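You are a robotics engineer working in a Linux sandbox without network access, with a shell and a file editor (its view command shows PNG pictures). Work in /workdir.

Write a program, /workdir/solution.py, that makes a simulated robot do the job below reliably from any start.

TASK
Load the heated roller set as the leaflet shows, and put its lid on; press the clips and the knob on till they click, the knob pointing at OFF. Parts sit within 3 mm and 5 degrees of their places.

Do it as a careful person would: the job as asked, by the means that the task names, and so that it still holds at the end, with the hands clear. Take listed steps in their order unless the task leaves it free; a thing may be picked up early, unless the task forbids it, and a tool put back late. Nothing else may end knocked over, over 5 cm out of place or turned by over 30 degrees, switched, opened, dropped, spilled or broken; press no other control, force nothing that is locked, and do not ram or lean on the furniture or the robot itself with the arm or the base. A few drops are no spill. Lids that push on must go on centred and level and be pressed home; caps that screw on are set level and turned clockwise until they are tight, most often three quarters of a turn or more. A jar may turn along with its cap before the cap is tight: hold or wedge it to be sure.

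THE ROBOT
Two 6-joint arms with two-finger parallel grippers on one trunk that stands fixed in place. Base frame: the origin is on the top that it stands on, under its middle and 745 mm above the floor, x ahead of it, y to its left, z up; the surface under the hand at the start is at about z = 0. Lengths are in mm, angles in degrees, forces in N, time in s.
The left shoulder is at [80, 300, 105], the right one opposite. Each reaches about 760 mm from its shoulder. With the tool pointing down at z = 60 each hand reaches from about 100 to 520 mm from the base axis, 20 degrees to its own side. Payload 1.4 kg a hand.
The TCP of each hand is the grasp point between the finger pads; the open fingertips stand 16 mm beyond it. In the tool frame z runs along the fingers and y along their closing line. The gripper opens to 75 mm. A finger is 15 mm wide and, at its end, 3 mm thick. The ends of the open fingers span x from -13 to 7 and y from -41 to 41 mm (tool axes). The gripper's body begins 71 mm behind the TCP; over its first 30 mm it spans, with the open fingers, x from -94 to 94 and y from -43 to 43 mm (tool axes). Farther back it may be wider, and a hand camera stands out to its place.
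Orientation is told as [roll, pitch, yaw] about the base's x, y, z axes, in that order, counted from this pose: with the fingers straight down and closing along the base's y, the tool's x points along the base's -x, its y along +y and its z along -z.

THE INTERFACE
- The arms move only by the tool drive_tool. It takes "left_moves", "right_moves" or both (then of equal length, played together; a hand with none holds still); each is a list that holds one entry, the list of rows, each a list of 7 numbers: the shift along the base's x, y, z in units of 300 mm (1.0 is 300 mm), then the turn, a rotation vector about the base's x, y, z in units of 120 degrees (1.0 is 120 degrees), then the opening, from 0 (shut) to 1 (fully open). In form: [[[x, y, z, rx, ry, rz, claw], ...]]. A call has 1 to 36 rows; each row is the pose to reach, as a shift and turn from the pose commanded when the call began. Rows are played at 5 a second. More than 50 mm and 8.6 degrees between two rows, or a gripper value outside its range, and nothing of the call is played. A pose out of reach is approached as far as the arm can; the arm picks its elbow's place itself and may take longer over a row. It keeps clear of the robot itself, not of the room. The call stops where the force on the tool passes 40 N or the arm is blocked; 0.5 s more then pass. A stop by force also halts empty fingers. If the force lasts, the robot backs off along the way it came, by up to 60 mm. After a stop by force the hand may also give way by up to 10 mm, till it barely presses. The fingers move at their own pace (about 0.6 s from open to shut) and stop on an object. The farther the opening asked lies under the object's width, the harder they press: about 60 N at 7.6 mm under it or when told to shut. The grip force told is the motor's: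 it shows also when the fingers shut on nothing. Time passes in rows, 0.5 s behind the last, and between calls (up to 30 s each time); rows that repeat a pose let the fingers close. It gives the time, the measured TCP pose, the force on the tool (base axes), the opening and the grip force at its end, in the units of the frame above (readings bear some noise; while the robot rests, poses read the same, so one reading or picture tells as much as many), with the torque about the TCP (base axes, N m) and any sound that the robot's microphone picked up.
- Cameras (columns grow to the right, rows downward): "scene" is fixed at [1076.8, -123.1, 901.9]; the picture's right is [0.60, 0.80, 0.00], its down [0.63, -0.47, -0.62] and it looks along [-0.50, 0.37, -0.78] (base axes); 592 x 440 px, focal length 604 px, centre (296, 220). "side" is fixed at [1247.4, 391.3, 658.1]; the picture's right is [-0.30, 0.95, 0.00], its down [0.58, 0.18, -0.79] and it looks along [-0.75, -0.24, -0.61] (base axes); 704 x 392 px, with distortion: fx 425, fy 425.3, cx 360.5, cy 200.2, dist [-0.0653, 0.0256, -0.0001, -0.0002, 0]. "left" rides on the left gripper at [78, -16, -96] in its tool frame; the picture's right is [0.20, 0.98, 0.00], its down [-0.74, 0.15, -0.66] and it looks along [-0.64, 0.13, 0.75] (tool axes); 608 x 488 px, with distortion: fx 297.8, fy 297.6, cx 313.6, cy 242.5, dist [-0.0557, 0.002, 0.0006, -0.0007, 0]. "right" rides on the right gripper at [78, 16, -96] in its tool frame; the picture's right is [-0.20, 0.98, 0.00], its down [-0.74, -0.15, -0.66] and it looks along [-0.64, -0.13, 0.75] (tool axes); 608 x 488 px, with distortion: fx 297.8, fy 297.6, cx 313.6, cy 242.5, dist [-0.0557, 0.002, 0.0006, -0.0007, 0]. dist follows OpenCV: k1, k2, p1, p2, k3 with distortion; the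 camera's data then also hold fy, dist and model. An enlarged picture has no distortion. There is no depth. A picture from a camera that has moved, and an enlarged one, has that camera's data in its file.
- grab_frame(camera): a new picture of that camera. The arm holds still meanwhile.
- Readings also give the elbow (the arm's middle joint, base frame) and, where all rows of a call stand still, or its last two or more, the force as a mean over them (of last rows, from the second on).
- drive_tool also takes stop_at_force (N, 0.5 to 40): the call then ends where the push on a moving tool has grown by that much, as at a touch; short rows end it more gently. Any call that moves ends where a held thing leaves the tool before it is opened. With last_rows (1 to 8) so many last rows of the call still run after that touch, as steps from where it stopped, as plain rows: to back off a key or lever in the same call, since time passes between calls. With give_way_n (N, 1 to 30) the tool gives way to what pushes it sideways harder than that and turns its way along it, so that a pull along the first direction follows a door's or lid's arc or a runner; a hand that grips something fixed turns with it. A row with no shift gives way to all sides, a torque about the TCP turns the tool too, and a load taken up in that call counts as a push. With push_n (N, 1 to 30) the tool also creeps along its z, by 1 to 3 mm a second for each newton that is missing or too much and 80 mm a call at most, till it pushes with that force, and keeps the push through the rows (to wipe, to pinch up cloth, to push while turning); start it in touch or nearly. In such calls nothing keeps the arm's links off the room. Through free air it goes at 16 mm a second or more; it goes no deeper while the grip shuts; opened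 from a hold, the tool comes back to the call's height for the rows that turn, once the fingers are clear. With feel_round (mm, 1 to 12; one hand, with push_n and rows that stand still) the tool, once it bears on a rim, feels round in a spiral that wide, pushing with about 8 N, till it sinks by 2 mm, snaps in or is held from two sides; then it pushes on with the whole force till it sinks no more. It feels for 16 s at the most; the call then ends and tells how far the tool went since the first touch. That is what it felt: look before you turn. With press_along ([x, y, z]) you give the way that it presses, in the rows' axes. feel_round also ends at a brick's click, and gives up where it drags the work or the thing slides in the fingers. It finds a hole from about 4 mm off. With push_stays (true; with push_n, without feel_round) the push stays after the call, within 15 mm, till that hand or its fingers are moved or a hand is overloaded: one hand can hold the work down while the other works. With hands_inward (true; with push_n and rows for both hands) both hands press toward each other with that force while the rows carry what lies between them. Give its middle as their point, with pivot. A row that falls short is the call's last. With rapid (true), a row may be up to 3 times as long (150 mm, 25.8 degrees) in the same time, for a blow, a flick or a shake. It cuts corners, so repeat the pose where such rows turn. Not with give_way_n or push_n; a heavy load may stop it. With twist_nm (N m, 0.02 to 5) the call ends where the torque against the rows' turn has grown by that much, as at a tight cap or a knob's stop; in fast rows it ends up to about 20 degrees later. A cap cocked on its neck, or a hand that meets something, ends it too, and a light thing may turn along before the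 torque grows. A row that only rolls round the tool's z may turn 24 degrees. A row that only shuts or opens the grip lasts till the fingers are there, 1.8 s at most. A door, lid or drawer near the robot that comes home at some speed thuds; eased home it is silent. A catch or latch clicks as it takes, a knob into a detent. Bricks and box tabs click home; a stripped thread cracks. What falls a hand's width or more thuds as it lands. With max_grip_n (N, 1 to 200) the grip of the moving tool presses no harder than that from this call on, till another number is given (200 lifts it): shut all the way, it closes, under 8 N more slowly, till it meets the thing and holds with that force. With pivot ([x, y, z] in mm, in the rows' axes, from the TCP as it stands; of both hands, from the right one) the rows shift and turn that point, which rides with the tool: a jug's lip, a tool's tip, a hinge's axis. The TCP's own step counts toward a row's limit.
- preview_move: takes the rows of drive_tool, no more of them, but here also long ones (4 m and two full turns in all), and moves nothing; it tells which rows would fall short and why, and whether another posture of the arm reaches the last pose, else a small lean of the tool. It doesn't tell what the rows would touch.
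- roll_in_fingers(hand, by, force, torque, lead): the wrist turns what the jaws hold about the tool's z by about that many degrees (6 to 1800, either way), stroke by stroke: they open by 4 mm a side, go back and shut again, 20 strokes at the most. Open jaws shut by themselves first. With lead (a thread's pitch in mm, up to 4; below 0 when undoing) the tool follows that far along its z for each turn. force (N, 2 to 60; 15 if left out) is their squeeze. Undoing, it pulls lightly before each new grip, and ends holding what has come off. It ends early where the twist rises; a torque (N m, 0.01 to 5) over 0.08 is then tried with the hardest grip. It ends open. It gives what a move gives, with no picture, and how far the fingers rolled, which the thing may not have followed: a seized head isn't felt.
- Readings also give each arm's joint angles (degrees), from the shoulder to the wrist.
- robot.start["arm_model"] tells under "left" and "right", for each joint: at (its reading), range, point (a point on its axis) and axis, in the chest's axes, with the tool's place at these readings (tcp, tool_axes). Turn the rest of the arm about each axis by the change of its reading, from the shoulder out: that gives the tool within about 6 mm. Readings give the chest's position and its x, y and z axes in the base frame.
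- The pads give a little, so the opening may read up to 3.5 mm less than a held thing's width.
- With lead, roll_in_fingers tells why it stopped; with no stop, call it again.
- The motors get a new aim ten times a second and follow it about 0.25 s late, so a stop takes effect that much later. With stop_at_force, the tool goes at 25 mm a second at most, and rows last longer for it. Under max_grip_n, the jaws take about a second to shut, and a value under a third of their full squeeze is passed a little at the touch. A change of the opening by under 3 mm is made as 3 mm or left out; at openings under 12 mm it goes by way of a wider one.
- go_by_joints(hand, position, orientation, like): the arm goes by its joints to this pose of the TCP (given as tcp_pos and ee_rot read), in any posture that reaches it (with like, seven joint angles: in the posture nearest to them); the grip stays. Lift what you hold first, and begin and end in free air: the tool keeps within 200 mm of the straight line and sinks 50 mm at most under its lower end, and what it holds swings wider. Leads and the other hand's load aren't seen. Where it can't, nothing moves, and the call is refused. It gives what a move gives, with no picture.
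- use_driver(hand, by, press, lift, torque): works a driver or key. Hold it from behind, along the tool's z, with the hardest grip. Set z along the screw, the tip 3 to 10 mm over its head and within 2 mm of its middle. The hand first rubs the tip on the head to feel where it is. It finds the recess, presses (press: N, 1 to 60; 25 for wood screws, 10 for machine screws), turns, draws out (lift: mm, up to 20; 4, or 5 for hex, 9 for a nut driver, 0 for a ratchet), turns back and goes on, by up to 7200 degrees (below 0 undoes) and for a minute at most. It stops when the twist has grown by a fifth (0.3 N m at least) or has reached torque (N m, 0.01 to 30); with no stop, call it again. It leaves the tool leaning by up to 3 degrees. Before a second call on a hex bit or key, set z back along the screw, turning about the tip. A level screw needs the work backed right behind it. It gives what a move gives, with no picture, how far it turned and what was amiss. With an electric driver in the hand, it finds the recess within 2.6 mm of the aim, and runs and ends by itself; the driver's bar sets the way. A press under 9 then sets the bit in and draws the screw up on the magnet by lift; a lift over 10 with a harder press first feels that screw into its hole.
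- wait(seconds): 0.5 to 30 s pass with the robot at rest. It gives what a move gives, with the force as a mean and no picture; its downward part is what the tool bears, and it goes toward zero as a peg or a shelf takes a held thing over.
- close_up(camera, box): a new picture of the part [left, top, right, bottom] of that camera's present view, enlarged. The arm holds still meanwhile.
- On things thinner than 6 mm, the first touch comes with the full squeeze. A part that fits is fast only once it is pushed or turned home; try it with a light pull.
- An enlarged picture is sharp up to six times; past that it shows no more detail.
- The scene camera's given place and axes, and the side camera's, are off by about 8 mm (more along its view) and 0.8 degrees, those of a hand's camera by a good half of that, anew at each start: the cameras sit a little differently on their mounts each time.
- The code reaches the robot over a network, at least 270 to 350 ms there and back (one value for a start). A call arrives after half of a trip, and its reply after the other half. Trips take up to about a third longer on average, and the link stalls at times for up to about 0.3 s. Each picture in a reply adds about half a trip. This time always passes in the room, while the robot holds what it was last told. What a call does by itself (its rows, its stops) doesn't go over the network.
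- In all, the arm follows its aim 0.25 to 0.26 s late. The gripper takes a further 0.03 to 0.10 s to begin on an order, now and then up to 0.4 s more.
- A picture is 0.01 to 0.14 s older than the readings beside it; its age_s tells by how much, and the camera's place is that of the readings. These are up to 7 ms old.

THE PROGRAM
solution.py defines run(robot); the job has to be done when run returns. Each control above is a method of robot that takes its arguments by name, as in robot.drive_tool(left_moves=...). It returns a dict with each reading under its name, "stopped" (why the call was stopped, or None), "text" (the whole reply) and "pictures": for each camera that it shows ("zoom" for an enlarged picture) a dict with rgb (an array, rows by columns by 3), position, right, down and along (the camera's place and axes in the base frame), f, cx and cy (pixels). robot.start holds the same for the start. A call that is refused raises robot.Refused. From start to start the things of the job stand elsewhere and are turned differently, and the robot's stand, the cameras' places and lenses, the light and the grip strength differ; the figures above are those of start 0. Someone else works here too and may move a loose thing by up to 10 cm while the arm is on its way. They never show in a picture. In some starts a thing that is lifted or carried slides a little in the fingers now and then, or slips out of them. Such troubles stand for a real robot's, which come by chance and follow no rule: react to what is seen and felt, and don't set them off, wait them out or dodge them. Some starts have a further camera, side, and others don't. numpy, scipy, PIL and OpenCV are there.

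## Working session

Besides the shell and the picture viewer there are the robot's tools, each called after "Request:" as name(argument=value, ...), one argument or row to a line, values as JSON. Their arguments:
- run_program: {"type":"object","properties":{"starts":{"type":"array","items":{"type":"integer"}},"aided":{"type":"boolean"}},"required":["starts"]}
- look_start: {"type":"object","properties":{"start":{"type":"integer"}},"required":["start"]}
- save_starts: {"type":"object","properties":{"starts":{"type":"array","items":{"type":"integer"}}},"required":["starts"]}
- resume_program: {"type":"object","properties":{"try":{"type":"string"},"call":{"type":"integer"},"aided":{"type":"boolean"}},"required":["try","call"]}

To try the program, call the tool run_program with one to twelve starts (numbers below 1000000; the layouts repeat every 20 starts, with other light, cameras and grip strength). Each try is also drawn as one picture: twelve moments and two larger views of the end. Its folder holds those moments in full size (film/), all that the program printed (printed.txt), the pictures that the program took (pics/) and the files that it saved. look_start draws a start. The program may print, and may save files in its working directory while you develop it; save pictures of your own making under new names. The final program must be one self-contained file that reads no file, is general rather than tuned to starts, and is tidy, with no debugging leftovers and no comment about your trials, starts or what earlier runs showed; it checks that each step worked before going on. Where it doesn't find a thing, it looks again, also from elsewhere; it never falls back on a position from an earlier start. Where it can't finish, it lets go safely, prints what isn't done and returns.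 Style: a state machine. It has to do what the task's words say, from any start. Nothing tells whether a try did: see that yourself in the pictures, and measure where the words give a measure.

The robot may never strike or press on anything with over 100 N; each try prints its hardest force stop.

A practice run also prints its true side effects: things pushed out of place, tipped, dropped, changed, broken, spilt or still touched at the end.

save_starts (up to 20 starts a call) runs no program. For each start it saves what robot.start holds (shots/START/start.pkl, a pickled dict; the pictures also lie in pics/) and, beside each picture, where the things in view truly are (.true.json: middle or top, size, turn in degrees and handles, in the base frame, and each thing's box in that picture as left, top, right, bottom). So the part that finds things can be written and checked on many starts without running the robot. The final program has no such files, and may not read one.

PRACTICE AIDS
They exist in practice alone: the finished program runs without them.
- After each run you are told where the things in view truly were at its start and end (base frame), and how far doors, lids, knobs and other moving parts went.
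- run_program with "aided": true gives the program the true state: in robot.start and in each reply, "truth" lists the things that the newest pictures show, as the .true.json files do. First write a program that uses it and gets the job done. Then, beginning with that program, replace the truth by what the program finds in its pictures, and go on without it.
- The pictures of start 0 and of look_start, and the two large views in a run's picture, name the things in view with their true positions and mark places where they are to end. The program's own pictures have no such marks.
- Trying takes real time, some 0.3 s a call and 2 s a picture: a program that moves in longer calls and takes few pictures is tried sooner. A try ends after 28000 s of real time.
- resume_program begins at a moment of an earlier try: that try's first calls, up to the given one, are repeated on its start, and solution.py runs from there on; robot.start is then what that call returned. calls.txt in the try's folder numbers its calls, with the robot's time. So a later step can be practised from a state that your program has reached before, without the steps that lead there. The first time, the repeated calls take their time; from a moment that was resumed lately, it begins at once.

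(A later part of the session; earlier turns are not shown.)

```bash
cd /workdir && ls && cat mk.sh && wc -l src/*.py && cat src/p1_kin.py src/p2_arm.py
```

```text
V.pkl
V2.pkl
an1.py
an2.py
ba.py
ba2.py
dry.py
e1.py
e2.py
e3.py
e4.py
e5.py
e6.py
e7.py
exp
fit2.py
fit3.py
fitarm.py
geo.py
kin.py
mk.sh
mont.py
pics
rp.py
runs
shots
solution.py
src
start0
t1.py
trk.pkl
trk.py
v
vis0.py
xlib.py
#!/bin/sh
# mk.sh [experiment files]: builds solution.py from the parts
cd /workdir && cat src/p*.py "$@" > solution.py
  127 src/p1_kin.py
  119 src/p2_arm.py
  148 src/p3_vision.py
   67 src/p4_things.py
  205 src/p5_calibration.py
  666 total
"""Loads the heated roller set with the left arm: rollers, clips, knob, lid.

Lengths are in mm, angles in degrees and forces in N.
"""
import cv2
import numpy as np
from scipy.spatial.transform import Rotation

X, Y, Z = np.eye(3)


def turn(axis, degrees):
    """Rotation matrices about the x, y or z axis (0, 1, 2)."""
    angle = np.radians(degrees)
    i, j = (axis + 1) % 3, (axis + 2) % 3
    m = np.zeros(np.shape(angle) + (3, 3))
    m[..., axis, axis] = 1
    m[..., i, i] = m[..., j, j] = np.cos(angle)
    m[..., j, i] = np.sin(angle)
    m[..., i, j] = -np.sin(angle)
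    return m


def spin(vector):
    """Rotation matrix of a rotation vector."""
    return cv2.Rodrigues(np.radians(np.asarray(vector, float)))[0]


def spin_of(matrix):
    return Rotation.from_matrix(matrix).as_rotvec(degrees=True)


def hand_axes(heading, lean, roll=0.0):
    """Tool axes with the fingers leaning toward a heading and the camera under them."""
    return turn(2, heading) @ turn(1, 180 - np.asarray(lean, float)) @ turn(2, roll)


def bearing(vector):
    return np.degrees(np.arctan2(vector[1], vector[0]))


def wrap(degrees, period=360):
    return (degrees + period / 2) % period - period / 2


def norm(vectors):
    return np.linalg.norm(vectors, axis=-1)


class Kinematics:
    """Closed-form kinematics of the left arm, measured off the robot's own model."""

    USED = [0, 1, 3, 4, 5, 6]
    MASSES = np.array([1.2, 1.0, 0.45, 1.1])

    def __init__(self, start):
        model = start["arm_model"]["left"]
        at = np.array(model["at"])[self.USED]
        chest = np.array(start["chest position"])
        points = np.array(model["point"])[self.USED] + chest
        self.limits = np.array(model["range"])[self.USED]
        self.base = points[0] * [1, 1, 0]
        flat = (points - self.base) @ turn(2, -at[0])
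        self.shoulder = flat[1] * [1, 0, 1]
        upper, fore, wrist = np.diff(flat[1:5], axis=0)
        self.bend = bearing(fore[[2, 0]]) - at[1] - at[2]
        along = turn(1, at[1:4].sum())[:, 2]
        self.links = np.array([norm(upper), norm(fore), wrist @ along])
        pivot = self.base + turn(2, -at[0]) @ (flat[3] + self.links[2] * along)
        self.tool = np.array(model["tool_axes"]) @ (np.array(model["tcp"]) + chest - pivot)
        self.limits[2, 0] = 4 - self.bend

    def chain(self, q):
        """The six joints' points and axes, and the tool's place and axes."""
        yaw = turn(2, -q[..., 0])
        pitch = np.cumsum(q[..., 1:4], -1) + [0, self.bend, 0]
        steps = self.links[:, None] * turn(1, pitch)[..., 2]
        flat = np.concatenate([0 * steps[..., :1, :], np.cumsum(steps, -2)], -2) + self.shoulder
        joints = self.base + flat @ np.swapaxes(yaw, -1, -2)
        wrist = yaw @ turn(1, pitch[..., 2])
        axes = wrist @ turn(0, 90 - q[..., 4]) @ turn(2, -q[..., 5])
        side = yaw[..., 1]
        lines = np.stack([-yaw[..., 2], side, side, side, -wrist[..., 0], -axes[..., 2]], -2)
        points = joints[..., [0, 0, 1, 2, 3, 3], :]
        points[..., 0, :] = self.base
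        return points, lines, joints[..., 3, :] + axes @ self.tool, axes

    def pose(self, q):
        return self.chain(q)[2:]

    def jacobian(self, q, point=None):
        """Shift of a point on the tool, and the tool's turn, for a degree of each joint."""
        points, lines, place, _ = self.chain(q)
        point = place if point is None else point
        return np.vstack([np.radians(np.cross(lines, point - points)).T, lines.T])

    def weight(self, q):
        """The torque of the arm's own weight about each joint, in N m."""
        points, lines, _, axes = self.chain(q)
        middles = np.stack([points[..., 1:3, :].mean(-2), points[..., 2:4, :].mean(-2),
                            points[..., 4, :], points[..., 4, :] + 40 * axes[..., 2]], -2)
        arms = middles[..., None, :, :] - points[..., :, None, :]
        levers = (np.cross(arms, -Z) * lines[..., :, None, :]).sum(-1)
        carried = np.arange(4) >= np.array([0, 0, 1, 2, 3, 3])[:, None]
        return 0.00981 * (levers * carried) @ self.MASSES

    def solve(self, place, axes):
        """Joint angles for tool poses, and by how much (mm or degrees) each is out of reach."""
        pivot = place - axes @ self.tool - self.base
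        yaw = -np.degrees(np.arctan2(pivot[..., 1], pivot[..., 0]))
        m = turn(2, yaw) @ axes
        pitch = np.degrees(np.arctan2(m[..., 0, 2], m[..., 2, 2]))
        pitch = wrap(pitch - 150) + 150
        upper, fore, wrist = self.links
        out = norm(pivot[..., :2]) - self.shoulder[0] - wrist * np.sin(np.radians(pitch))
        up = pivot[..., 2] - self.shoulder[2] - wrist * np.cos(np.radians(pitch))
        span = np.hypot(out, up)
        elbow = np.arccos(np.clip((span ** 2 - upper ** 2 - fore ** 2) / (2 * upper * fore), -1, 1))
        elbow = np.maximum(elbow, np.radians(self.limits[2, 0] + self.bend))
        reached = np.array([fore * np.sin(elbow), upper + fore * np.cos(elbow)])
        shoulder = np.degrees(np.arctan2(out, up) - np.arctan2(*reached))
        elbow = np.degrees(elbow) - self.bend
        q = np.stack([yaw, shoulder, elbow, pitch - shoulder - elbow,
                      90 + np.degrees(np.arcsin(np.clip(m[..., 1, 2], -1, 1))),
                      -np.degrees(np.arctan2(m[..., 1, 0], m[..., 1, 1]))], -1)
        kept = np.clip(q, *self.limits.T)
        return kept, abs(span - np.hypot(*reached)) + abs(q - kept).max(-1)


class Interrupted(Exception):
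    """A step did not go as planned; the state machine decides what comes next."""


class Arm:
    """Drives the soft joints, adding to each aim what friction will take off it.

    All joint angles here are readings, not true angles.
    """

    STIFFNESS = np.radians([80, 80, 80, 10, 10, 10])
    LAG_ROWS = np.array([0.3, 0.3, 0.3, 0.7, 0.7, 0.7])
    MAX_OPENING = 75.0

    def __init__(self, robot):
        self.robot = robot
        self.kin = Kinematics(robot.start)
        self.friction = np.array([[0.75, 1.4, 1.05, 1.6, 1.3, 1.05],
                                  [0.75, 1.9, 1.5, 1.6, 1.3, 1.05]])
        self.opening = self.MAX_OPENING
        self.read(robot.start)
        self.aim = self.q
        self.aim_known = False

    def read(self, reply):
        self.width = reply["left_gripper_width"]
        self.force = np.array(reply["left_contact_force"])
        self.reply = reply
        rough = np.array(reply["left_joint angles"])[self.kin.USED]
        self.q = self.sharpen(rough, reply["left_tcp_pos"], self.kin.pose(rough)[1], 1.0)

    def sharpen(self, q, place, axes, trust):
        """Joint angles near q that fit a reported tool pose."""
        for _ in range(2):
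            now, now_axes = self.kin.pose(q)
            scale = np.repeat([0.3, 1 / trust], 3)
            jacobian = self.kin.jacobian(q) * scale[:, None]
            miss = np.r_[place - now, spin_of(axes @ now_axes.T)] * scale
            q = q + np.linalg.solve(jacobian.T @ jacobian + 0.3 * np.eye(6), jacobian.T @ miss)
        return q

    def rows_between(self, a, b, shift=46.0, swing=8.2):
        (place_a, axes_a), (place_b, axes_b) = self.kin.pose(a), self.kin.pose(b)
        return max(norm(place_b - place_a) / shift, norm(spin_of(axes_b @ axes_a.T)) / swing)

    def send(self, aims):
        """Plays joint aims as rows; returns why the arm was stopped, if it was."""
        rows = [self.aim]
        for aim in np.clip(aims, *self.kin.limits.T):
            parts = int(self.rows_between(rows[-1], aim)) + 1
            rows += list(np.linspace(rows[-1], aim, parts + 1)[1:])
        for first in range(1, len(rows), 36):
            chunk = np.array(rows[first:first + 36])
            origin, origin_axes = self.kin.pose(self.aim)
            places, axes = self.kin.pose(chunk)
            table = np.c_[(places - origin) / 300, spin_of(axes @ origin_axes.T) / 120,
                          np.full(len(chunk), self.opening / self.MAX_OPENING)]
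            self.read(self.robot.drive_tool(left_moves=[table.tolist()]))
            self.aim = chunk[-1]
            if self.reply["stopped"]:
                self.aim, self.aim_known = self.q, False
                return self.reply["stopped"]
        return None

    def anchor(self, q):
        """Goes to q by an absolute order, after which the aim is known again."""
        place, axes = self.kin.pose(q)
        angles = Rotation.from_matrix(axes @ turn(1, 180)).as_euler("xyz", degrees=True)
        self.read(self.robot.go_by_joints(hand="left", position=place.tolist(),
                                          orientation=angles.tolist()))
        self.aim, self.aim_known = q, True

    def slack(self):
        """The aim offset at which friction holds each joint equally well both ways."""
        return (self.friction[0] - self.friction[1]) / 2

    def torque_for(self, q, force):
        """The aim offset that makes the tool push with a force."""
        return np.degrees(self.kin.jacobian(q)[:3].T @ force) / 1000 / self.STIFFNESS

    def follow(self, path, push=None, dwell=2, learn=False):
        """Follows joint angles, one row each, and comes to rest with the joints unstrained."""
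        path = np.vstack([self.q, path])
        steps = np.diff(path, axis=0)
        way, run, ways = np.zeros(6), np.zeros(6), []
        for step in steps:
            run = np.where(step * run > 0, run + step, step)
            way = np.where(abs(run) > 0.08, np.sign(run), way)
            ways.append(way)
        ways = np.array(ways)
        offsets = ways * np.where(ways > 0, *self.friction) + (ways == 0) * self.slack()
        leads = self.LAG_ROWS * np.vstack([(steps[1:] + steps[:-1]) / 2, np.zeros(6)])
        extra = 0 if push is None else self.torque_for(path[-1], push)
        aims = [path[0] + offsets[0]] + list(path[1:] + offsets + leads)
        aims += [aims[-1]] * dwell + [path[-1] + self.slack()]
        stopped = self.send(np.array(aims) + extra)
        if learn and not stopped:
            slid = np.flatnonzero(abs(run) > 1.5)
            short = np.clip((path[-1] - self.q) * way, -0.6, 0.6)
            self.friction[(way[slid] < 0).astype(int), slid] += 0.25 * short[slid]
        return stopped

    def paced(self, path, speed, ease=False):
        """Resamples a dense joint path into rows, at a tool speed in mm a row."""
        places, axes = self.kin.pose(path)
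        swings = norm(spin_of(axes[1:] @ np.swapaxes(axes[:-1], 1, 2)))
        cost = np.maximum(norm(np.diff(places, axis=0)) / speed, swings / 7)
        total = np.r_[0, np.cumsum(cost + 1e-6)]
        shares = np.ones(int(np.ceil(total[-1] + ease)))
        if ease:
            shares[-2:] = [0.65, 0.3][-len(shares):]
        marks = np.cumsum(shares) / shares.sum() * total[-1]
        return np.stack([np.interp(marks, total, joint) for joint in path.T], -1)

    def grip(self, opening):
        self.opening = float(np.clip(opening, 0, self.MAX_OPENING))
        self.send([self.aim])
```

```bash
cd /workdir && cat src/p3_vision.py src/p4_things.py src/p5_calibration.py
```

```text
PURPLE, PINK, TEAL, BRIGHT, DARK, ANY = range(6)
HUES = (268, 338, 176)


class View:
    """An undistorted picture of the hand camera, with the arm's state when it was taken."""

    def __init__(self, picture, q, load, width):
        self.rgb = picture["rgb"].astype(np.float32)
        self.focal = picture["f"]
        self.centre = np.array([picture["cx"], picture["cy"]]) - 0.5
        self.size = np.array(self.rgb.shape[1::-1])
        self.q, self.load, self.width = q, load, width
        self.place = self.axes = self.free = self.known_colours = None

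    def pixels(self, points):
        local = (points - self.place) @ self.axes
        return local[..., :2] / np.maximum(local[..., 2:], 1) * self.focal + self.centre

    def rays(self, pixels):
        flat = (pixels - self.centre) / self.focal
        return np.concatenate([flat, np.ones_like(flat[..., :1])], -1) @ self.axes.T

    @staticmethod
    def sample(image, pixels):
        grid = pixels.astype(np.float32).reshape(len(pixels), -1, 2)
        values = cv2.remap(image, grid[..., 0], grid[..., 1], cv2.INTER_LINEAR)
        return values.reshape(pixels.shape[:-1] + image.shape[2:])

    def shows(self, points):
        """Which points lie in the picture and clear of the gripper."""
        return self.sample(self.free, self.pixels(points)[:, None])[:, 0] > 0.99

    @property
    def colours(self):
        """How much each pixel looks purple, pink and teal, from 0 to 1."""
        if self.known_colours is None:
            rgb = cv2.GaussianBlur(self.rgb, (0, 0), 1.2)
            coarse = rgb[::6, ::6].reshape(-1, 3)
            grey = (coarse.min(1) > 0.72 * coarse.max(1)) & (abs(coarse.mean(1) - 150) < 95)
            cast = np.median(coarse[grey] / coarse[grey].mean(1)[:, None], 0) if grey.any() else 1
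            hue, chroma, value = cv2.split(cv2.cvtColor(np.float32(rgb / cast), cv2.COLOR_RGB2HSV))
            vivid = np.clip((chroma * value / (value + 12) - 0.14) / 0.14, 0, 1)
            self.known_colours = np.dstack(
                [vivid * np.clip((32 - abs(wrap(hue - middle))) / 12, 0, 1) for middle in HUES])
        return self.known_colours

    def measure(self, edges, reach):
        """Looks for each edge across its predicted place.

        Gives the edges' normals in the picture, where each was found, and whether it was.
        """
        points = edges[:, :3]
        at = self.pixels(points)
        along = self.pixels(points + 0.1 * edges[:, 3:6]) - at
        along /= norm(along)[:, None] + 1e-12
        normal = along[:, ::-1] * [-1, 1]
        outward = self.pixels(points + 0.1 * edges[:, 6:9]) - at
        normal *= np.where((normal * outward).sum(1) < 0, -1, 1)[:, None]
        reach = np.broadcast_to(reach, len(edges))
        far = int(np.ceil(reach.max()))
        steps = np.arange(-far - 3, far + 4)
        line = at[:, None] + steps[:, None] * normal[:, None]
        profile = sum(self.sample(self.rgb, line + k * along[:, None]) for k in (-1, 0, 1)) / 3
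        red, green, blue = np.moveaxis(profile, -1, 0)
        total = red + green + blue + 30
        light = 0.7 * np.log(total)
        traits = np.stack([3 * (blue - green) / total, 2 * (red - green) / total,
                           2.4 * (green - red) / total, light, -light], -1)
        drops = traits[:, 2:-4] - traits[:, 4:-2]
        drops = np.dstack([drops, norm(drops[..., :4])])
        each = np.arange(len(edges))
        drops = drops[each, :, edges[:, 9].astype(int)]
        share = abs(steps[3:-3]) / (reach[:, None] + 0.5)
        best = (drops * (1 - 0.5 * share ** 2) * (share < 1)).argmax(1)
        window = profile[each[:, None], best[:, None] + np.arange(7)]
        inner, outer = window[:, :2].mean(1), window[:, 5:].mean(1)
        contrast = (inner - outer)[:, None]
        mix = ((window - outer[:, None]) * contrast).sum(-1) / ((contrast ** 2).sum(-1) + 1e-6)
        offset = best - far + np.clip(np.clip(mix[:, 1:6], -0.2, 1.2).sum(1) - 2.5, -1.5, 1.5)
        return normal, at + offset[:, None] * normal, drops[each, best] > 0.06

    def misses(self, points, normals, found):
        """How far points lie from their found edges in pixels, and that distance's gradient."""
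        local = (points - self.place) @ self.axes
        slope = np.c_[normals, -(normals * local[:, :2]).sum(1) / local[:, 2]]
        gradient = (slope * self.focal / local[:, 2:]) @ self.axes.T
        return ((self.pixels(points) - found) * normals).sum(1), gradient


def edge_rows(points, along, outward, kind):
    """Edge samples, one a row: point, direction, outward normal, kind of contrast."""
    return np.c_[points, points * 0 + along, points * 0 + outward, np.full(len(points), kind)]


def circle(middle, radius, count, kind):
    outward = turn(2, np.arange(count) * 360 / count)[..., 0]
    return edge_rows(middle + radius * outward, np.cross(Z, outward), outward, kind)


def segment(start, end, outward, count, kind):
    start, end = np.array(start, float), np.array(end, float)
    points = np.linspace(start, end, 2 * count + 1)[1::2]
    return edge_rows(points, (end - start) / norm(end - start), outward, kind)


def flanks(foot, radius, height, count, kind, eye):
    """The two outlines of an upright cylinder, as seen from the eye."""
    sight = (eye - foot)[:2]
    half = np.degrees(np.arccos(min(1, radius / (norm(sight) + 1e-9))))
    sides = turn(2, bearing(sight) + np.array([half, -half]))[..., 0]
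    return np.vstack([segment(foot + radius * side, foot + radius * side + height * Z,
                              side, count, kind) for side in sides])


def box(x, y, z):
    """A solid from its spans: middle, half sizes, and whether it is round."""
    spans = np.array([x, y, z], float)
    return np.r_[spans.mean(1), np.ptp(spans, axis=1) / 2, 0]


def cylinder(x, y, radius, z):
    return np.array([x, y, np.mean(z), radius, radius, np.ptp(z) / 2, 1])


def distances(points, solids):
    """Signed distance from points to the nearest of some solids."""
    offset = abs(points[..., None, :] - solids[:, :3])
    is_round = solids[:, 6] > 0
    offset[..., is_round, 0] = norm(offset[..., is_round, :2])
    offset[..., is_round, 1] = -1e3
    offset -= solids[:, 3:6]
    return (norm(np.maximum(offset, 0)) + np.minimum(offset.max(-1), 0)).min(-1)


def shaded(points, eye, solids, grow):
    """Which points have one of the solids, grown by some mm, between them and the eye."""
    half = np.maximum(solids[:, 3:6] + grow, 0.05)
    start, way = points[:, None] - solids[:, :3], (eye - points)[:, None] + 1e-9
    faces = np.stack([(-half - start) / way, (half - start) / way])
    a, b = (way[..., :2] ** 2).sum(-1), (start * way)[..., :2].sum(-1)
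    root = np.sqrt(np.maximum(b * b - a * ((start[..., :2] ** 2).sum(-1) - half[:, 0] ** 2), 0))
    is_round = solids[:, 6] > 0
    enter = np.maximum(faces.min(0).max(-1), np.where(is_round, (-b - root) / a, 0))
    leave = np.minimum(faces.max(0).min(-1), np.where(is_round, (root - b) / a, 1))
    return (np.minimum(leave, 1) > np.maximum(enter, 0)).any(1)


MAT = 9.0


class Thing:
    """A rigid thing: its pose, its solids and the edges by which it is seen."""

    name = "thing"
    solids = np.zeros((0, 7))

    def __init__(self, place=(0, 0, 0), axes=np.eye(3)):
        self.place, self.axes = np.array(place, float), np.array(axes, float)

    def local(self, points):
        return (points - self.place) @ self.axes

    def world(self, points):
        return self.place + np.asarray(points) @ self.axes.T

    def edges(self, eye):
        raise NotImplementedError

    def seen_edges(self, view, things):
        """The edges that a view should show, in world axes."""
        eye = self.local(view.place)
        edges = self.edges(eye)
        edges = edges[~shaded(edges[:, :3], eye, self.solids, -0.5)]
        edges[:, :9] = (edges[:, :9].reshape(-1, 3, 3) @ self.axes.T).reshape(-1, 9)
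        edges[:, :3] += self.place
        return edges[self.in_sight(edges[:, :3], view, things)] if len(edges) else edges

    def in_sight(self, points, view, things):
        seen = view.shows(points)
        for other in things:
            if other is not self and seen.any():
                seen[seen] = ~shaded(other.local(points[seen]), other.local(view.place),
                                     other.solids, 1.0)
        return seen


class Heater(Thing):
    """Its origin is on the table under its middle; x runs from the rail to the far posts."""

    name = "heater"
    DECK, POST_TOP = 51.2, 96.0
    POSTS = np.array([[[-40 + 52 * i, 52 * (size - 1), 51.2] for i in range(4)]
                      for size in range(3)])
    POST_RADII, RING_RADII = (8, 6.5, 5), (19.9, 17, 13.9)
    SPINDLE = np.array([-118, 72, 51.4])

    def __init__(self):
        super().__init__()
        self.solids = np.array(
            [box((-155, 155), (-95, 95), (MAT, 51)), cylinder(*self.SPINDLE[:2], 3.2, (51, 63)),
             box((-128, -110), (-92, 52), (51, 72))]
            + [cylinder(x, y, self.POST_RADII[size], (51, self.POST_TOP - 1))
               for size in range(3) for x, y, _ in self.POSTS[size]])

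    def edges(self, eye):
        edges = [circle(self.SPINDLE, 8.3, 16, DARK)]
        for size, row in enumerate(self.POSTS):
            radius = self.POST_RADII[size]
            for post in row:
                edges += [circle(post, self.RING_RADII[size], 24, size),
                          flanks(post + 8 * Z, radius, 33, 4, ANY, eye)]
        return np.vstack(edges)


class Calibration:
    """A Kalman filter for how the true hand, its camera and the heater lie to the readings.

    Each joint is off by a constant, bends under its load and has play. The camera sits
    askew on its mount, the stand sags, and a small rest of error drifts as the arm travels.
    """

    OFFSET, FLEX, PLAY, MOUNT, DRIFT = (slice(k, k + 6) for k in range(0, 30, 6))
    STAND, HEATER = slice(30, 33), slice(33, 36)
    PLAY_TORQUE = np.repeat([0.5, 0.2], 3)
    DRIFT_SIZE = np.repeat([0.45, 0.07], 3)

    def __init__(self, kin, start, heater):
        self.kin, self.heater = kin, heater
        model, picture = start["arm_model"]["left"], start["pictures"]["left"]
        tool_axes = np.array(model["tool_axes"])
        self.mount_place = tool_axes @ (picture["position"] - np.array(start["left_tcp_pos"]))
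        self.mount_axes = tool_axes @ self.camera_axes(picture)
        self.x = np.r_[np.zeros(6), 0.03, 0.04, 0.025, 0.23, 0.3, 0.15,
                       0.24, 0.03, 0, 0.15, 0.16, 0.15, np.zeros(12), 0.1, -0.6, -3, 0, 0, 0]
        self.cov = np.diag(np.r_[0.1, 0.5, 0.6, 2.2, 2.2, 2.2, 0.03, 0.02, 0.02, 0.06, 0.12, 0.05,
                                 np.full(6, 0.06), 4, 4, 4, 0.4, 0.4, 0.4, self.DRIFT_SIZE,
                                 0.3, 0.4, 3, 50, 50, 5] ** 2)
        self.last_q = None

    @staticmethod
    def camera_axes(picture):
        return np.array([picture["right"], picture["down"], picture["along"]], float).T

    def reported_tool(self, picture):
        """The tool pose that the robot read when it took a picture."""
        axes = self.camera_axes(picture) @ self.mount_axes.T
        return np.array(picture["position"]) - axes @ self.mount_place, axes

    def joint_error(self, load):
        return (self.x[self.OFFSET] + self.x[self.FLEX] * load
                + self.x[self.PLAY] * np.tanh(load / self.PLAY_TORQUE))

    def stand(self):
        """The turn and shift from the arm's own frame to the world."""
        lean_x, lean_y, height = self.x[self.STAND]
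        axes = spin([lean_x, lean_y, 0])
        return axes, self.kin.base - axes @ self.kin.base + height * Z

    def tool(self, q, load=None):
        """The true tool pose at joint readings; without a load the arm is taken as at ease."""
        load = self.kin.weight(q) if load is None else load
        place, axes = self.kin.pose(q + self.joint_error(load))
        lean, shift = self.stand()
        drift = self.x[self.DRIFT]
        return place @ lean.T + shift + drift[:3], spin(drift[3:]) @ lean @ axes

    def solve(self, place, axes):
        """The joint readings for true tool poses, and by how much each is out of reach."""
        lean, shift = self.stand()
        drift = self.x[self.DRIFT]
        true, short = self.kin.solve((place - shift - drift[:3]) @ lean,
                                     (spin(drift[3:]) @ lean).T @ axes)
        q = true - self.joint_error(self.kin.weight(true))
        kept = np.clip(q, *(self.kin.limits + [2, -2]).T)
        return kept, short + abs(q - kept).max(-1)

    def camera(self, place, axes):
        mount = self.x[self.MOUNT]
        return place + axes @ (self.mount_place + mount[:3]), axes @ spin(mount[3:]) @ self.mount_axes

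    def place_view(self, view):
        view.tool = self.tool(view.q, view.load)
        view.place, view.axes = self.camera(*view.tool)
        x, y, heading = self.x[self.HEATER]
        self.heater.place, self.heater.axes = np.array([x, y, 0]), turn(2, heading)

    def travel(self, q):
        """Lets the drift fade and renew itself with the way gone since the last picture."""
        if self.last_q is not None:
            keep = np.ones(len(self.x))
            keep[self.DRIFT] = np.exp(-0.1 - norm(q - self.last_q) / 15)
            self.x, self.cov = self.x * keep, self.cov * np.outer(keep, keep)
            self.cov[self.DRIFT, self.DRIFT] += np.diag((1 - keep[self.DRIFT] ** 2)
                                                        * self.DRIFT_SIZE ** 2)
        self.doubt_heater(0.1)
        self.last_q = q

    def doubt_heater(self, mm):
        self.cov[self.HEATER, self.HEATER] += np.diag([1, 1, 0.1]) * mm ** 2

    def motions(self, view):
        """How the state moves the camera (shift, then turn) against the heater and the tool."""
        def about(axis, point):
            return np.r_[np.radians(np.cross(axis, view.place - point)), axis]

        joints = self.kin.jacobian(view.q + self.joint_error(view.load), view.place)
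        to_tool = np.zeros((6, len(self.x)))
        to_tool[:, self.MOUNT] = np.kron(np.eye(2), view.tool[1])
        to_heater = to_tool.copy()
        to_heater[:, :18] = np.hstack([joints, joints * view.load,
                                       joints * np.tanh(view.load / self.PLAY_TORQUE)])
        to_heater[:, 24:] = np.array(
            [*np.eye(6)[:3], *(about(axis, view.tool[0]) for axis in (X, Y, Z)),
             about(X, self.kin.base), about(Y, self.kin.base), np.eye(6)[2],
             *-np.eye(6)[:2], -about(Z, self.heater.place)]).T
        return to_heater, to_tool

    def update(self, view, find_edges, on_tool=False, start=None, widest=12):
        """Fits the state to edges of the heater or of the tool; gives the share that fit."""
        before, doubt = self.x.copy(), np.linalg.inv(self.cov)
        self.x = before.copy() if start is None else start.copy()
        self.place_view(view)
        cov, fitting = self.cov, 0
        for limit in (widest, 6, 3, 2):
            edges = find_edges()
            edges = edges[(edges[:, 9] != ANY) | (limit < 4)]
            if len(edges) < 20:
                break
            normals, found, strong = view.measure(edges, limit)
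            if strong.sum() < 15:
                break
            points, normals, found = edges[strong, :3], normals[strong], found[strong]
            owner = Thing(*view.tool) if on_tool else self.heater
            own_points = owner.local(points)
            for _ in range(3):
                owner = Thing(*view.tool) if on_tool else self.heater
                points = owner.world(own_points)
                miss, gradient = view.misses(points, normals, found)
                rows = -twist_rows(points - view.place, gradient) @ self.motions(view)[on_tool]
                weight = edge_weights(miss, gradient, limit)
                cov = np.linalg.inv(doubt + (rows.T * weight) @ rows)
                self.x = before + cov @ rows.T @ (weight * (rows @ (self.x - before) - miss))
                self.place_view(view)
            fitting = (abs(miss) < 1 + 0.2 * norm(gradient)).sum() / len(edges) * (limit == 2)
        change = self.x - before
        view.report = (len(edges), round(fitting, 2), round(change @ doubt @ change, 1))
        if fitting < 0.5:
            self.x = before
            self.place_view(view)
            return False
        self.cov = cov
        return True


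def twist_rows(levers, gradient):
    """How edge distances change as their points shift, and turn about the levers' origin."""
    return np.c_[gradient, np.radians(np.cross(levers, gradient))]


def edge_weights(miss, gradient, reach):
    """Robust weights of edge distances; many samples of one edge count as fewer."""
    noise = np.hypot(max(0.4, reach / 5), 0.15 * norm(gradient))
    return 1 / (noise ** 2 + miss ** 2) / max(1, len(miss) / 80)


def find_heater(view):
    """The heater's rough pose (x, y, heading) from its coloured rings, and how well it fits."""
    cell, half = 4.0, 90
    span = np.arange(-half, half + 1) * cell
    middle = view.place + 200 * view.axes[:, 2] * [1, 1, 0]
    grid = np.dstack([*np.meshgrid(middle[0] + span, middle[1] + span, indexing="ij"),
                      np.full((len(span),) * 2, Heater.DECK)])
    seen = view.sample(view.colours * view.free[..., None], view.pixels(grid))
    rings = cv2.blur(seen, (7, 7)) - cv2.blur(seen, (15, 15))
    margin, best = 45, (0, None)
    rings = np.pad(rings, [(margin, margin), (margin, margin), (0, 0)])
    middle_post = Heater.POSTS.mean((0, 1))
    for scale in (0.88, 1, 1.14):
        for heading in range(-180, 180, 5):
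            offsets = (Heater.POSTS - middle_post) @ turn(2, heading).T * scale / cell
            score = sum(rings[i:i + len(span), j:j + len(span), size] for size in range(3)
                        for i, j, _ in margin + np.round(offsets[size]).astype(int)) / 12
            if score.max() > best[0]:
                spot = grid.reshape(-1, 3)[score.argmax()] - turn(2, heading) @ middle_post
                best = (score.max(), np.r_[spot[:2], heading])
    return best


def align_rings(calibration, view, things):
    """A state near the present one at which the rings' colours fall on the rings."""
    heater, marks, sizes, signs = calibration.heater, [], [], []
    for size, row in enumerate(Heater.POSTS):
        for post in row:
            for step, sign in ((-4, 1), (4, -0.7)):
                marks.append(circle(post, Heater.RING_RADII[size] + step, 10, size)[:, :3])
                sizes += [size] * 10
                signs += [sign] * 10
    marks = np.vstack(marks)
    seen = ~shaded(marks, heater.local(view.place), heater.solids, -0.5)
    marks = heater.world(marks)
    seen &= heater.in_sight(marks, view, things)
    if seen.sum() < 30:
        return None
    levers, sizes, signs = marks[seen] - view.place, np.array(sizes)[seen], np.array(signs)[seen]
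    motion = calibration.motions(view)[0]
    spread = motion @ calibration.cov @ motion.T
    root = np.linalg.cholesky(spread)
    colours = cv2.GaussianBlur(view.colours * view.free[..., None], (0, 0), 2)
    random, mean, cov = np.random.default_rng(0), np.zeros(6), np.eye(6)
    for count in (900, 500, 300, 200, 200, 200, 200, 200):
        draws = random.multivariate_normal(mean, cov, count)
        twists = (draws @ root.T)[:, None]
        moved = view.place + levers - twists[..., :3] - np.cross(np.radians(twists[..., 3:]), levers)
        values = view.sample(colours, view.pixels(moved))[:, np.arange(len(sizes)), sizes]
        kept = draws[np.argsort(0.5 * (draws ** 2).sum(1) - values @ signs)[:20]]
        mean, cov = kept.mean(0), 1.3 * np.cov(kept.T) + 0.001 * np.eye(6)
    return calibration.x + calibration.cov @ motion.T @ np.linalg.solve(spread, root @ mean)
```

```bash
cd /workdir && cat rp.py t1.py exp/log.py exp/e8.py dry.py mont.py
```

```text
"""replay helpers"""
import glob,pickle,json,sys,os,time
for f in sorted(glob.glob('/workdir/src/p*.py')): exec(compile(open(f).read(),f,'exec'))
from mont import mont
np.set_printoptions(precision=2,suppress=True,linewidth=200)
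class Fake:
    Refused=Exception
    def __init__(s,start): s.start=start
def pic(f):
    d=json.load(open(f[:-4]+'.json')); d['rgb']=cv2.imread(f)[:,:,::-1].copy(); return d
def load(run):
    Lg=pickle.load(open(f'/workdir/runs/{run}/log.pkl','rb')); st=dict(Lg[0]); st['pictures']={'left':pic(f'/workdir/runs/{run}/pics/000_left.png')}
    fs=sorted(glob.glob(f'/workdir/runs/{run}/pics/*zoom.png')); calls=[(i,l) for i,l in enumerate(Lg) if l['call']=='close_up']
    return Fake(st),[(f,dict(l,n=i)) for f,(i,l) in zip(fs,calls)]
def paint(v,pts,z=1,col=(0,255,255),im=None,box=None):
    if im is None: im=cv2.resize(v.rgb[:,:,::-1].astype(np.uint8),None,fx=z,fy=z,interpolation=cv2.INTER_CUBIC)
    for u in v.pixels(np.array(pts,float).reshape(-1,3)):
        if abs(u).max()<3000: cv2.circle(im,tuple(np.round(((u+.5)*z-.5)*8).astype(int).tolist()),6,col,-1,cv2.LINE_AA,3)
    return im
from rp import *
GRIP=(np.array([[0,488],[0,340],[30,330],[110,260],[215,172],[238,185],[205,405],[295,375],[365,380],[378,215],[400,200],[470,300],[555,400],[608,440],[608,488]])-[313,242])/298
def views(run,verbose=True):
    robot,items=load(run); arm=Arm(robot); H=Heater(); C=Calibration(arm.kin,robot.start,H); V=[]
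    for k,(f,l) in enumerate(items):
        p=pic(f); q=arm.sharpen(l['q0'],*C.reported_tool(p),.05); v=View(p,q,arm.kin.weight(q)-arm.STIFFNESS*(l['aim0']-q),l['width']); v.f=f
        C.travel(q); C.place_view(v); v.free=np.zeros(v.rgb.shape[:2],np.float32); v.free[5:-5,5:-5]=1; cv2.fillPoly(v.free,[np.int32(GRIP*v.focal+v.centre)],0); t=time.time()
        if k==0: sc,C.x[C.HEATER]=find_heater(v); C.place_view(v); verbose and print(sc,C.x[C.HEATER],time.time()-t)
        st=align_rings(C,v,[]) if k<6 else None
        ok=C.update(v,lambda:H.seen_edges(v,[]),start=st); V.append(v); v.x=C.x.copy(); v.ok=ok
        verbose and print(f[-12:-9],ok,v.report,C.x[:6],C.x[18:24],C.x[30:],'%.2f'%(time.time()-t))
    xf=C.x.copy()
    for v in V:
        C.x=xf.copy(); C.x[C.DRIFT]=0; cov=C.cov.copy(); C.cov=cov*1e-3; C.cov[C.DRIFT,C.DRIFT]+=np.diag(C.DRIFT_SIZE**2); C.place_view(v)
        C.update(v,lambda:H.seen_edges(v,[]),widest=6); C.cov=cov
        v.place,v.axes,v.tool=H.local(v.place),H.axes.T@v.axes,(H.local(v.tool[0]),H.axes.T@v.tool[1])
    C.x=xf; verbose and print(C.x[6:18],'\nsd',np.sqrt(np.diag(C.cov)))
    return V,C
if __name__=='__main__':
    for run in ('014_start14','014_start19'):
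        V,C=views(run); 
        for v in V: v.known_colours=None
        pickle.dump([v.__dict__ for v in V],open(f'/tmp/V_{run}.pkl','wb'))


import pickle, time
np.set_printoptions(precision=2, suppress=True, linewidth=200)
class Logged:
    def __init__(s, robot):
        s.r = robot; s.start = robot.start; s.Refused = robot.Refused; s.arm = None
        s.log = [dict({k: v for k, v in robot.start.items() if k != 'pictures'}, call='start')]
    def __getattr__(s, name):
        def call(**k):
            r = getattr(s.r, name)(**k)
            d = {a: b for a, b in r.items() if a != 'pictures'}; d['call'] = name; d['args'] = k
            if s.arm is not None: d['aim0'] = s.arm.aim.copy(); d['q0'] = s.arm.q.copy(); d['opening'] = s.arm.opening; d['width'] = s.arm.width
            s.log.append(d)
            if r.get('stopped'): print('STOPPED', len(s.log) - 1, r['stopped'])
            return r
        return call
    def save(s): pickle.dump(s.log, open('log.pkl', 'wb'))
def goto(arm, p, az, tilt, roll=0, speed=36):
    q, short = arm.kin.solve(np.array(p, float), hand_axes(az, tilt, roll))
    if short > .5: print('short', p, az, tilt, short)
    arm.follow(arm.paced(np.linspace(arm.q, q, 12), speed, True), learn=True); return q
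def run(robot):
    robot = Logged(robot); arm = robot.arm = Arm(robot); K = arm.kin; rng = np.random.default_rng(1); rec = []
    arm.anchor(K.solve(np.array([400, 280, 160.]), hand_axes(0, 20))[0])
    def shot(box=None):
        robot.close_up(camera='left', box=[0, 0, 608, 488])
        if box: robot.close_up(camera='left', box=box)
    def at(P, half):
        p, R = K.pose(arm.q); c = R.T @ (np.array(P) - p) - [78, -16, -96]; c = np.array([[.2, .98, 0], [-.74, .15, -.66], [-.64, .13, .75]]) @ c
        u, v = 313 + 298 * c[0] / c[2], 242 + 298 * c[1] / c[2]; h = half * 298 / c[2]
        b = [int(max(0, u - h)), int(max(0, v - h * .8)), int(min(608, u + h)), int(min(488, v + h * .8))]; print(P, b)
        return b if b[2] - b[0] > 30 and b[3] - b[1] > 30 else None
    try:
        for p, az, tilt, P, half in [([470, 170, 170], -15, 20, None, 0), ([440, 150, 125], -5, 12, [430, 160, 60], 70), ([440, 100, 125], -30, 15, [430, 100, 60], 70),
                ([450, 170, 130], -75, 12, [430, 190, 60], 60), ([455, 130, 135], 35, 15, [430, 120, 60], 70), ([390, 205, 125], -10, -8, [425, 214, 55], 50),
                ([470, 270, 110], -25, 15, [450, 285, 25], 60), ([495, 275, 115], -60, 25, [490, 287, 27], 50), ([500, 255, 75], -80, 45, [490, 287, 27], 45),
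                ([440, 255, 75], -80, 35, [425, 285, 20], 40), ([540, 285, 80], -5, 32, [520, 287, 27], 60), ([500, 120, 170], -65, 35, None, 0), ([590, 130, 170], -55, 55, None, 0),
                ([700, 215, 150], -12, 62, [825, 182, 80], 120), ([560, 240, 200], -20, 42, None, 0)]:
            goto(arm, p, az, tilt); shot(at(P, half) if P else None)
        for i in range(14):
            x = rng.choice([510, 562, 614, 666]); y = rng.choice([90, 142, 194]); tilt = 34 + (x - 510) / 52 * 9.5; az = bearing([x - 60, y - 300])
            goto(arm, [330, rng.uniform(150, 280), 170], rng.uniform(-50, 10), 30); 
            q0 = arm.q; q = goto(arm, [x, y, 160], az, tilt); rec.append(('big', q0, q, arm.q, arm.friction.copy()))
            for k in range(3):
                d = rng.uniform(.15, 1.2, 6) * rng.choice([-1, 1], 6) * (rng.random(6) < .7); q0 = arm.q
                arm.follow([q0 + d]); rec.append(('small', q0, q0 + d, arm.q, arm.friction.copy()))
            q0 = arm.q; robot.wait(seconds=.5); arm.read(robot.log[-1]); rec.append(('wait', q0, q0, arm.q, arm.friction.copy()))
    finally:
        robot.save(); pickle.dump(rec, open('rec.pkl', 'wb')); print(arm.friction)
import pickle,runpy,numpy as np,os,sys
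from kin import *
class Refused(Exception): pass
class Mock:
    Refused=Refused
    def __init__(s):
        s.start=pickle.load(open('/workdir/shots/15/start.pkl','rb')); s.start["truth"]=[dict(name="roller lid",centre=[825,182,57],yaw=-90,tilt=0)]; s.p=np.array(s.start['left_tcp_pos']); s.R=R0.copy(); s.t=0; s.q=L.at.copy(); s.n=0
    def rep(s,pic=None):
        d=dict(s.start); d['left_tcp_pos']=list(s.p); d['left_ee_rot']=list(Ro.from_matrix(s.R@R0.T).as_euler('xyz',degrees=True)); s.q,e=L.ik(s.p,s.R,s.q)
        if e>1: print('UNREACHABLE',s.p,e)
        d['left_joint angles']=list(np.insert(s.q,2,0)); d['time']=s.t; d['text']='chest axes'; d['pictures']=dict(s.start['pictures'],zoom=s.start['pictures']['left']); return d
    def drive_tool(s,left_moves,**k):
        r=np.array(left_moves[0]); assert 1<=len(r)<=36,len(r); pr=np.zeros(7)
        for w in r:
            assert np.linalg.norm(w[:3]-pr[:3])*300<=50 and (Ro.from_rotvec(w[3:6]*120,degrees=True)*Ro.from_rotvec(pr[3:6]*120,degrees=True).inv()).magnitude()<=np.radians(8.6) and 0<=w[6]<=1; pr=w
        s.p=s.p+w[:3]*300; s.R=Ro.from_rotvec(w[3:6]*120,degrees=True).as_matrix()@s.R; s.t+=len(r)*.2+.8; return s.rep()
    def go_by_joints(s,hand,position,orientation,**k):
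        s.p=np.array(position,float); s.R=Ro.from_euler('xyz',orientation,degrees=True).as_matrix()@R0; return s.rep()
    def wait(s,seconds): s.t+=seconds; return s.rep()
    def grab_frame(s,camera): s.n+=1; return s.rep()
    def close_up(s,camera,box): s.n+=1; return s.rep()
os.makedirs('/tmp/dry',exist_ok=True); os.chdir('/tmp/dry'); m=Mock(); runpy.run_path('/workdir/solution.py')['run'](m); print('dry ok t',m.t,'pics',m.n)
import sys,cv2,numpy as np
def mont(out,files,cols=2,scale=1.0,label=True):
    ims=[cv2.imread(f) if isinstance(f,str) else f for f in files]
    if scale!=1: ims=[cv2.resize(i,None,fx=scale,fy=scale,interpolation=cv2.INTER_AREA if scale<1 else cv2.INTER_CUBIC) for i in ims]
    h=max(i.shape[0] for i in ims);w=max(i.shape[1] for i in ims)
    rows=(len(ims)+cols-1)//cols
    M=np.zeros((rows*h,cols*w,3),np.uint8)
    for k,i in enumerate(ims):
        r,c=divmod(k,cols); M[r*h:r*h+i.shape[0],c*w:c*w+i.shape[1]]=i
        if label and isinstance(files[k],str): cv2.putText(M,files[k].split('/')[-1][:-4],(c*w+4,r*h+14),0,0.5,(0,255,255),1)
    cv2.imwrite(out,M)
if __name__=='__main__':
    mont(sys.argv[1],sys.argv[4:],int(sys.argv[2]),float(sys.argv[3]))
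```

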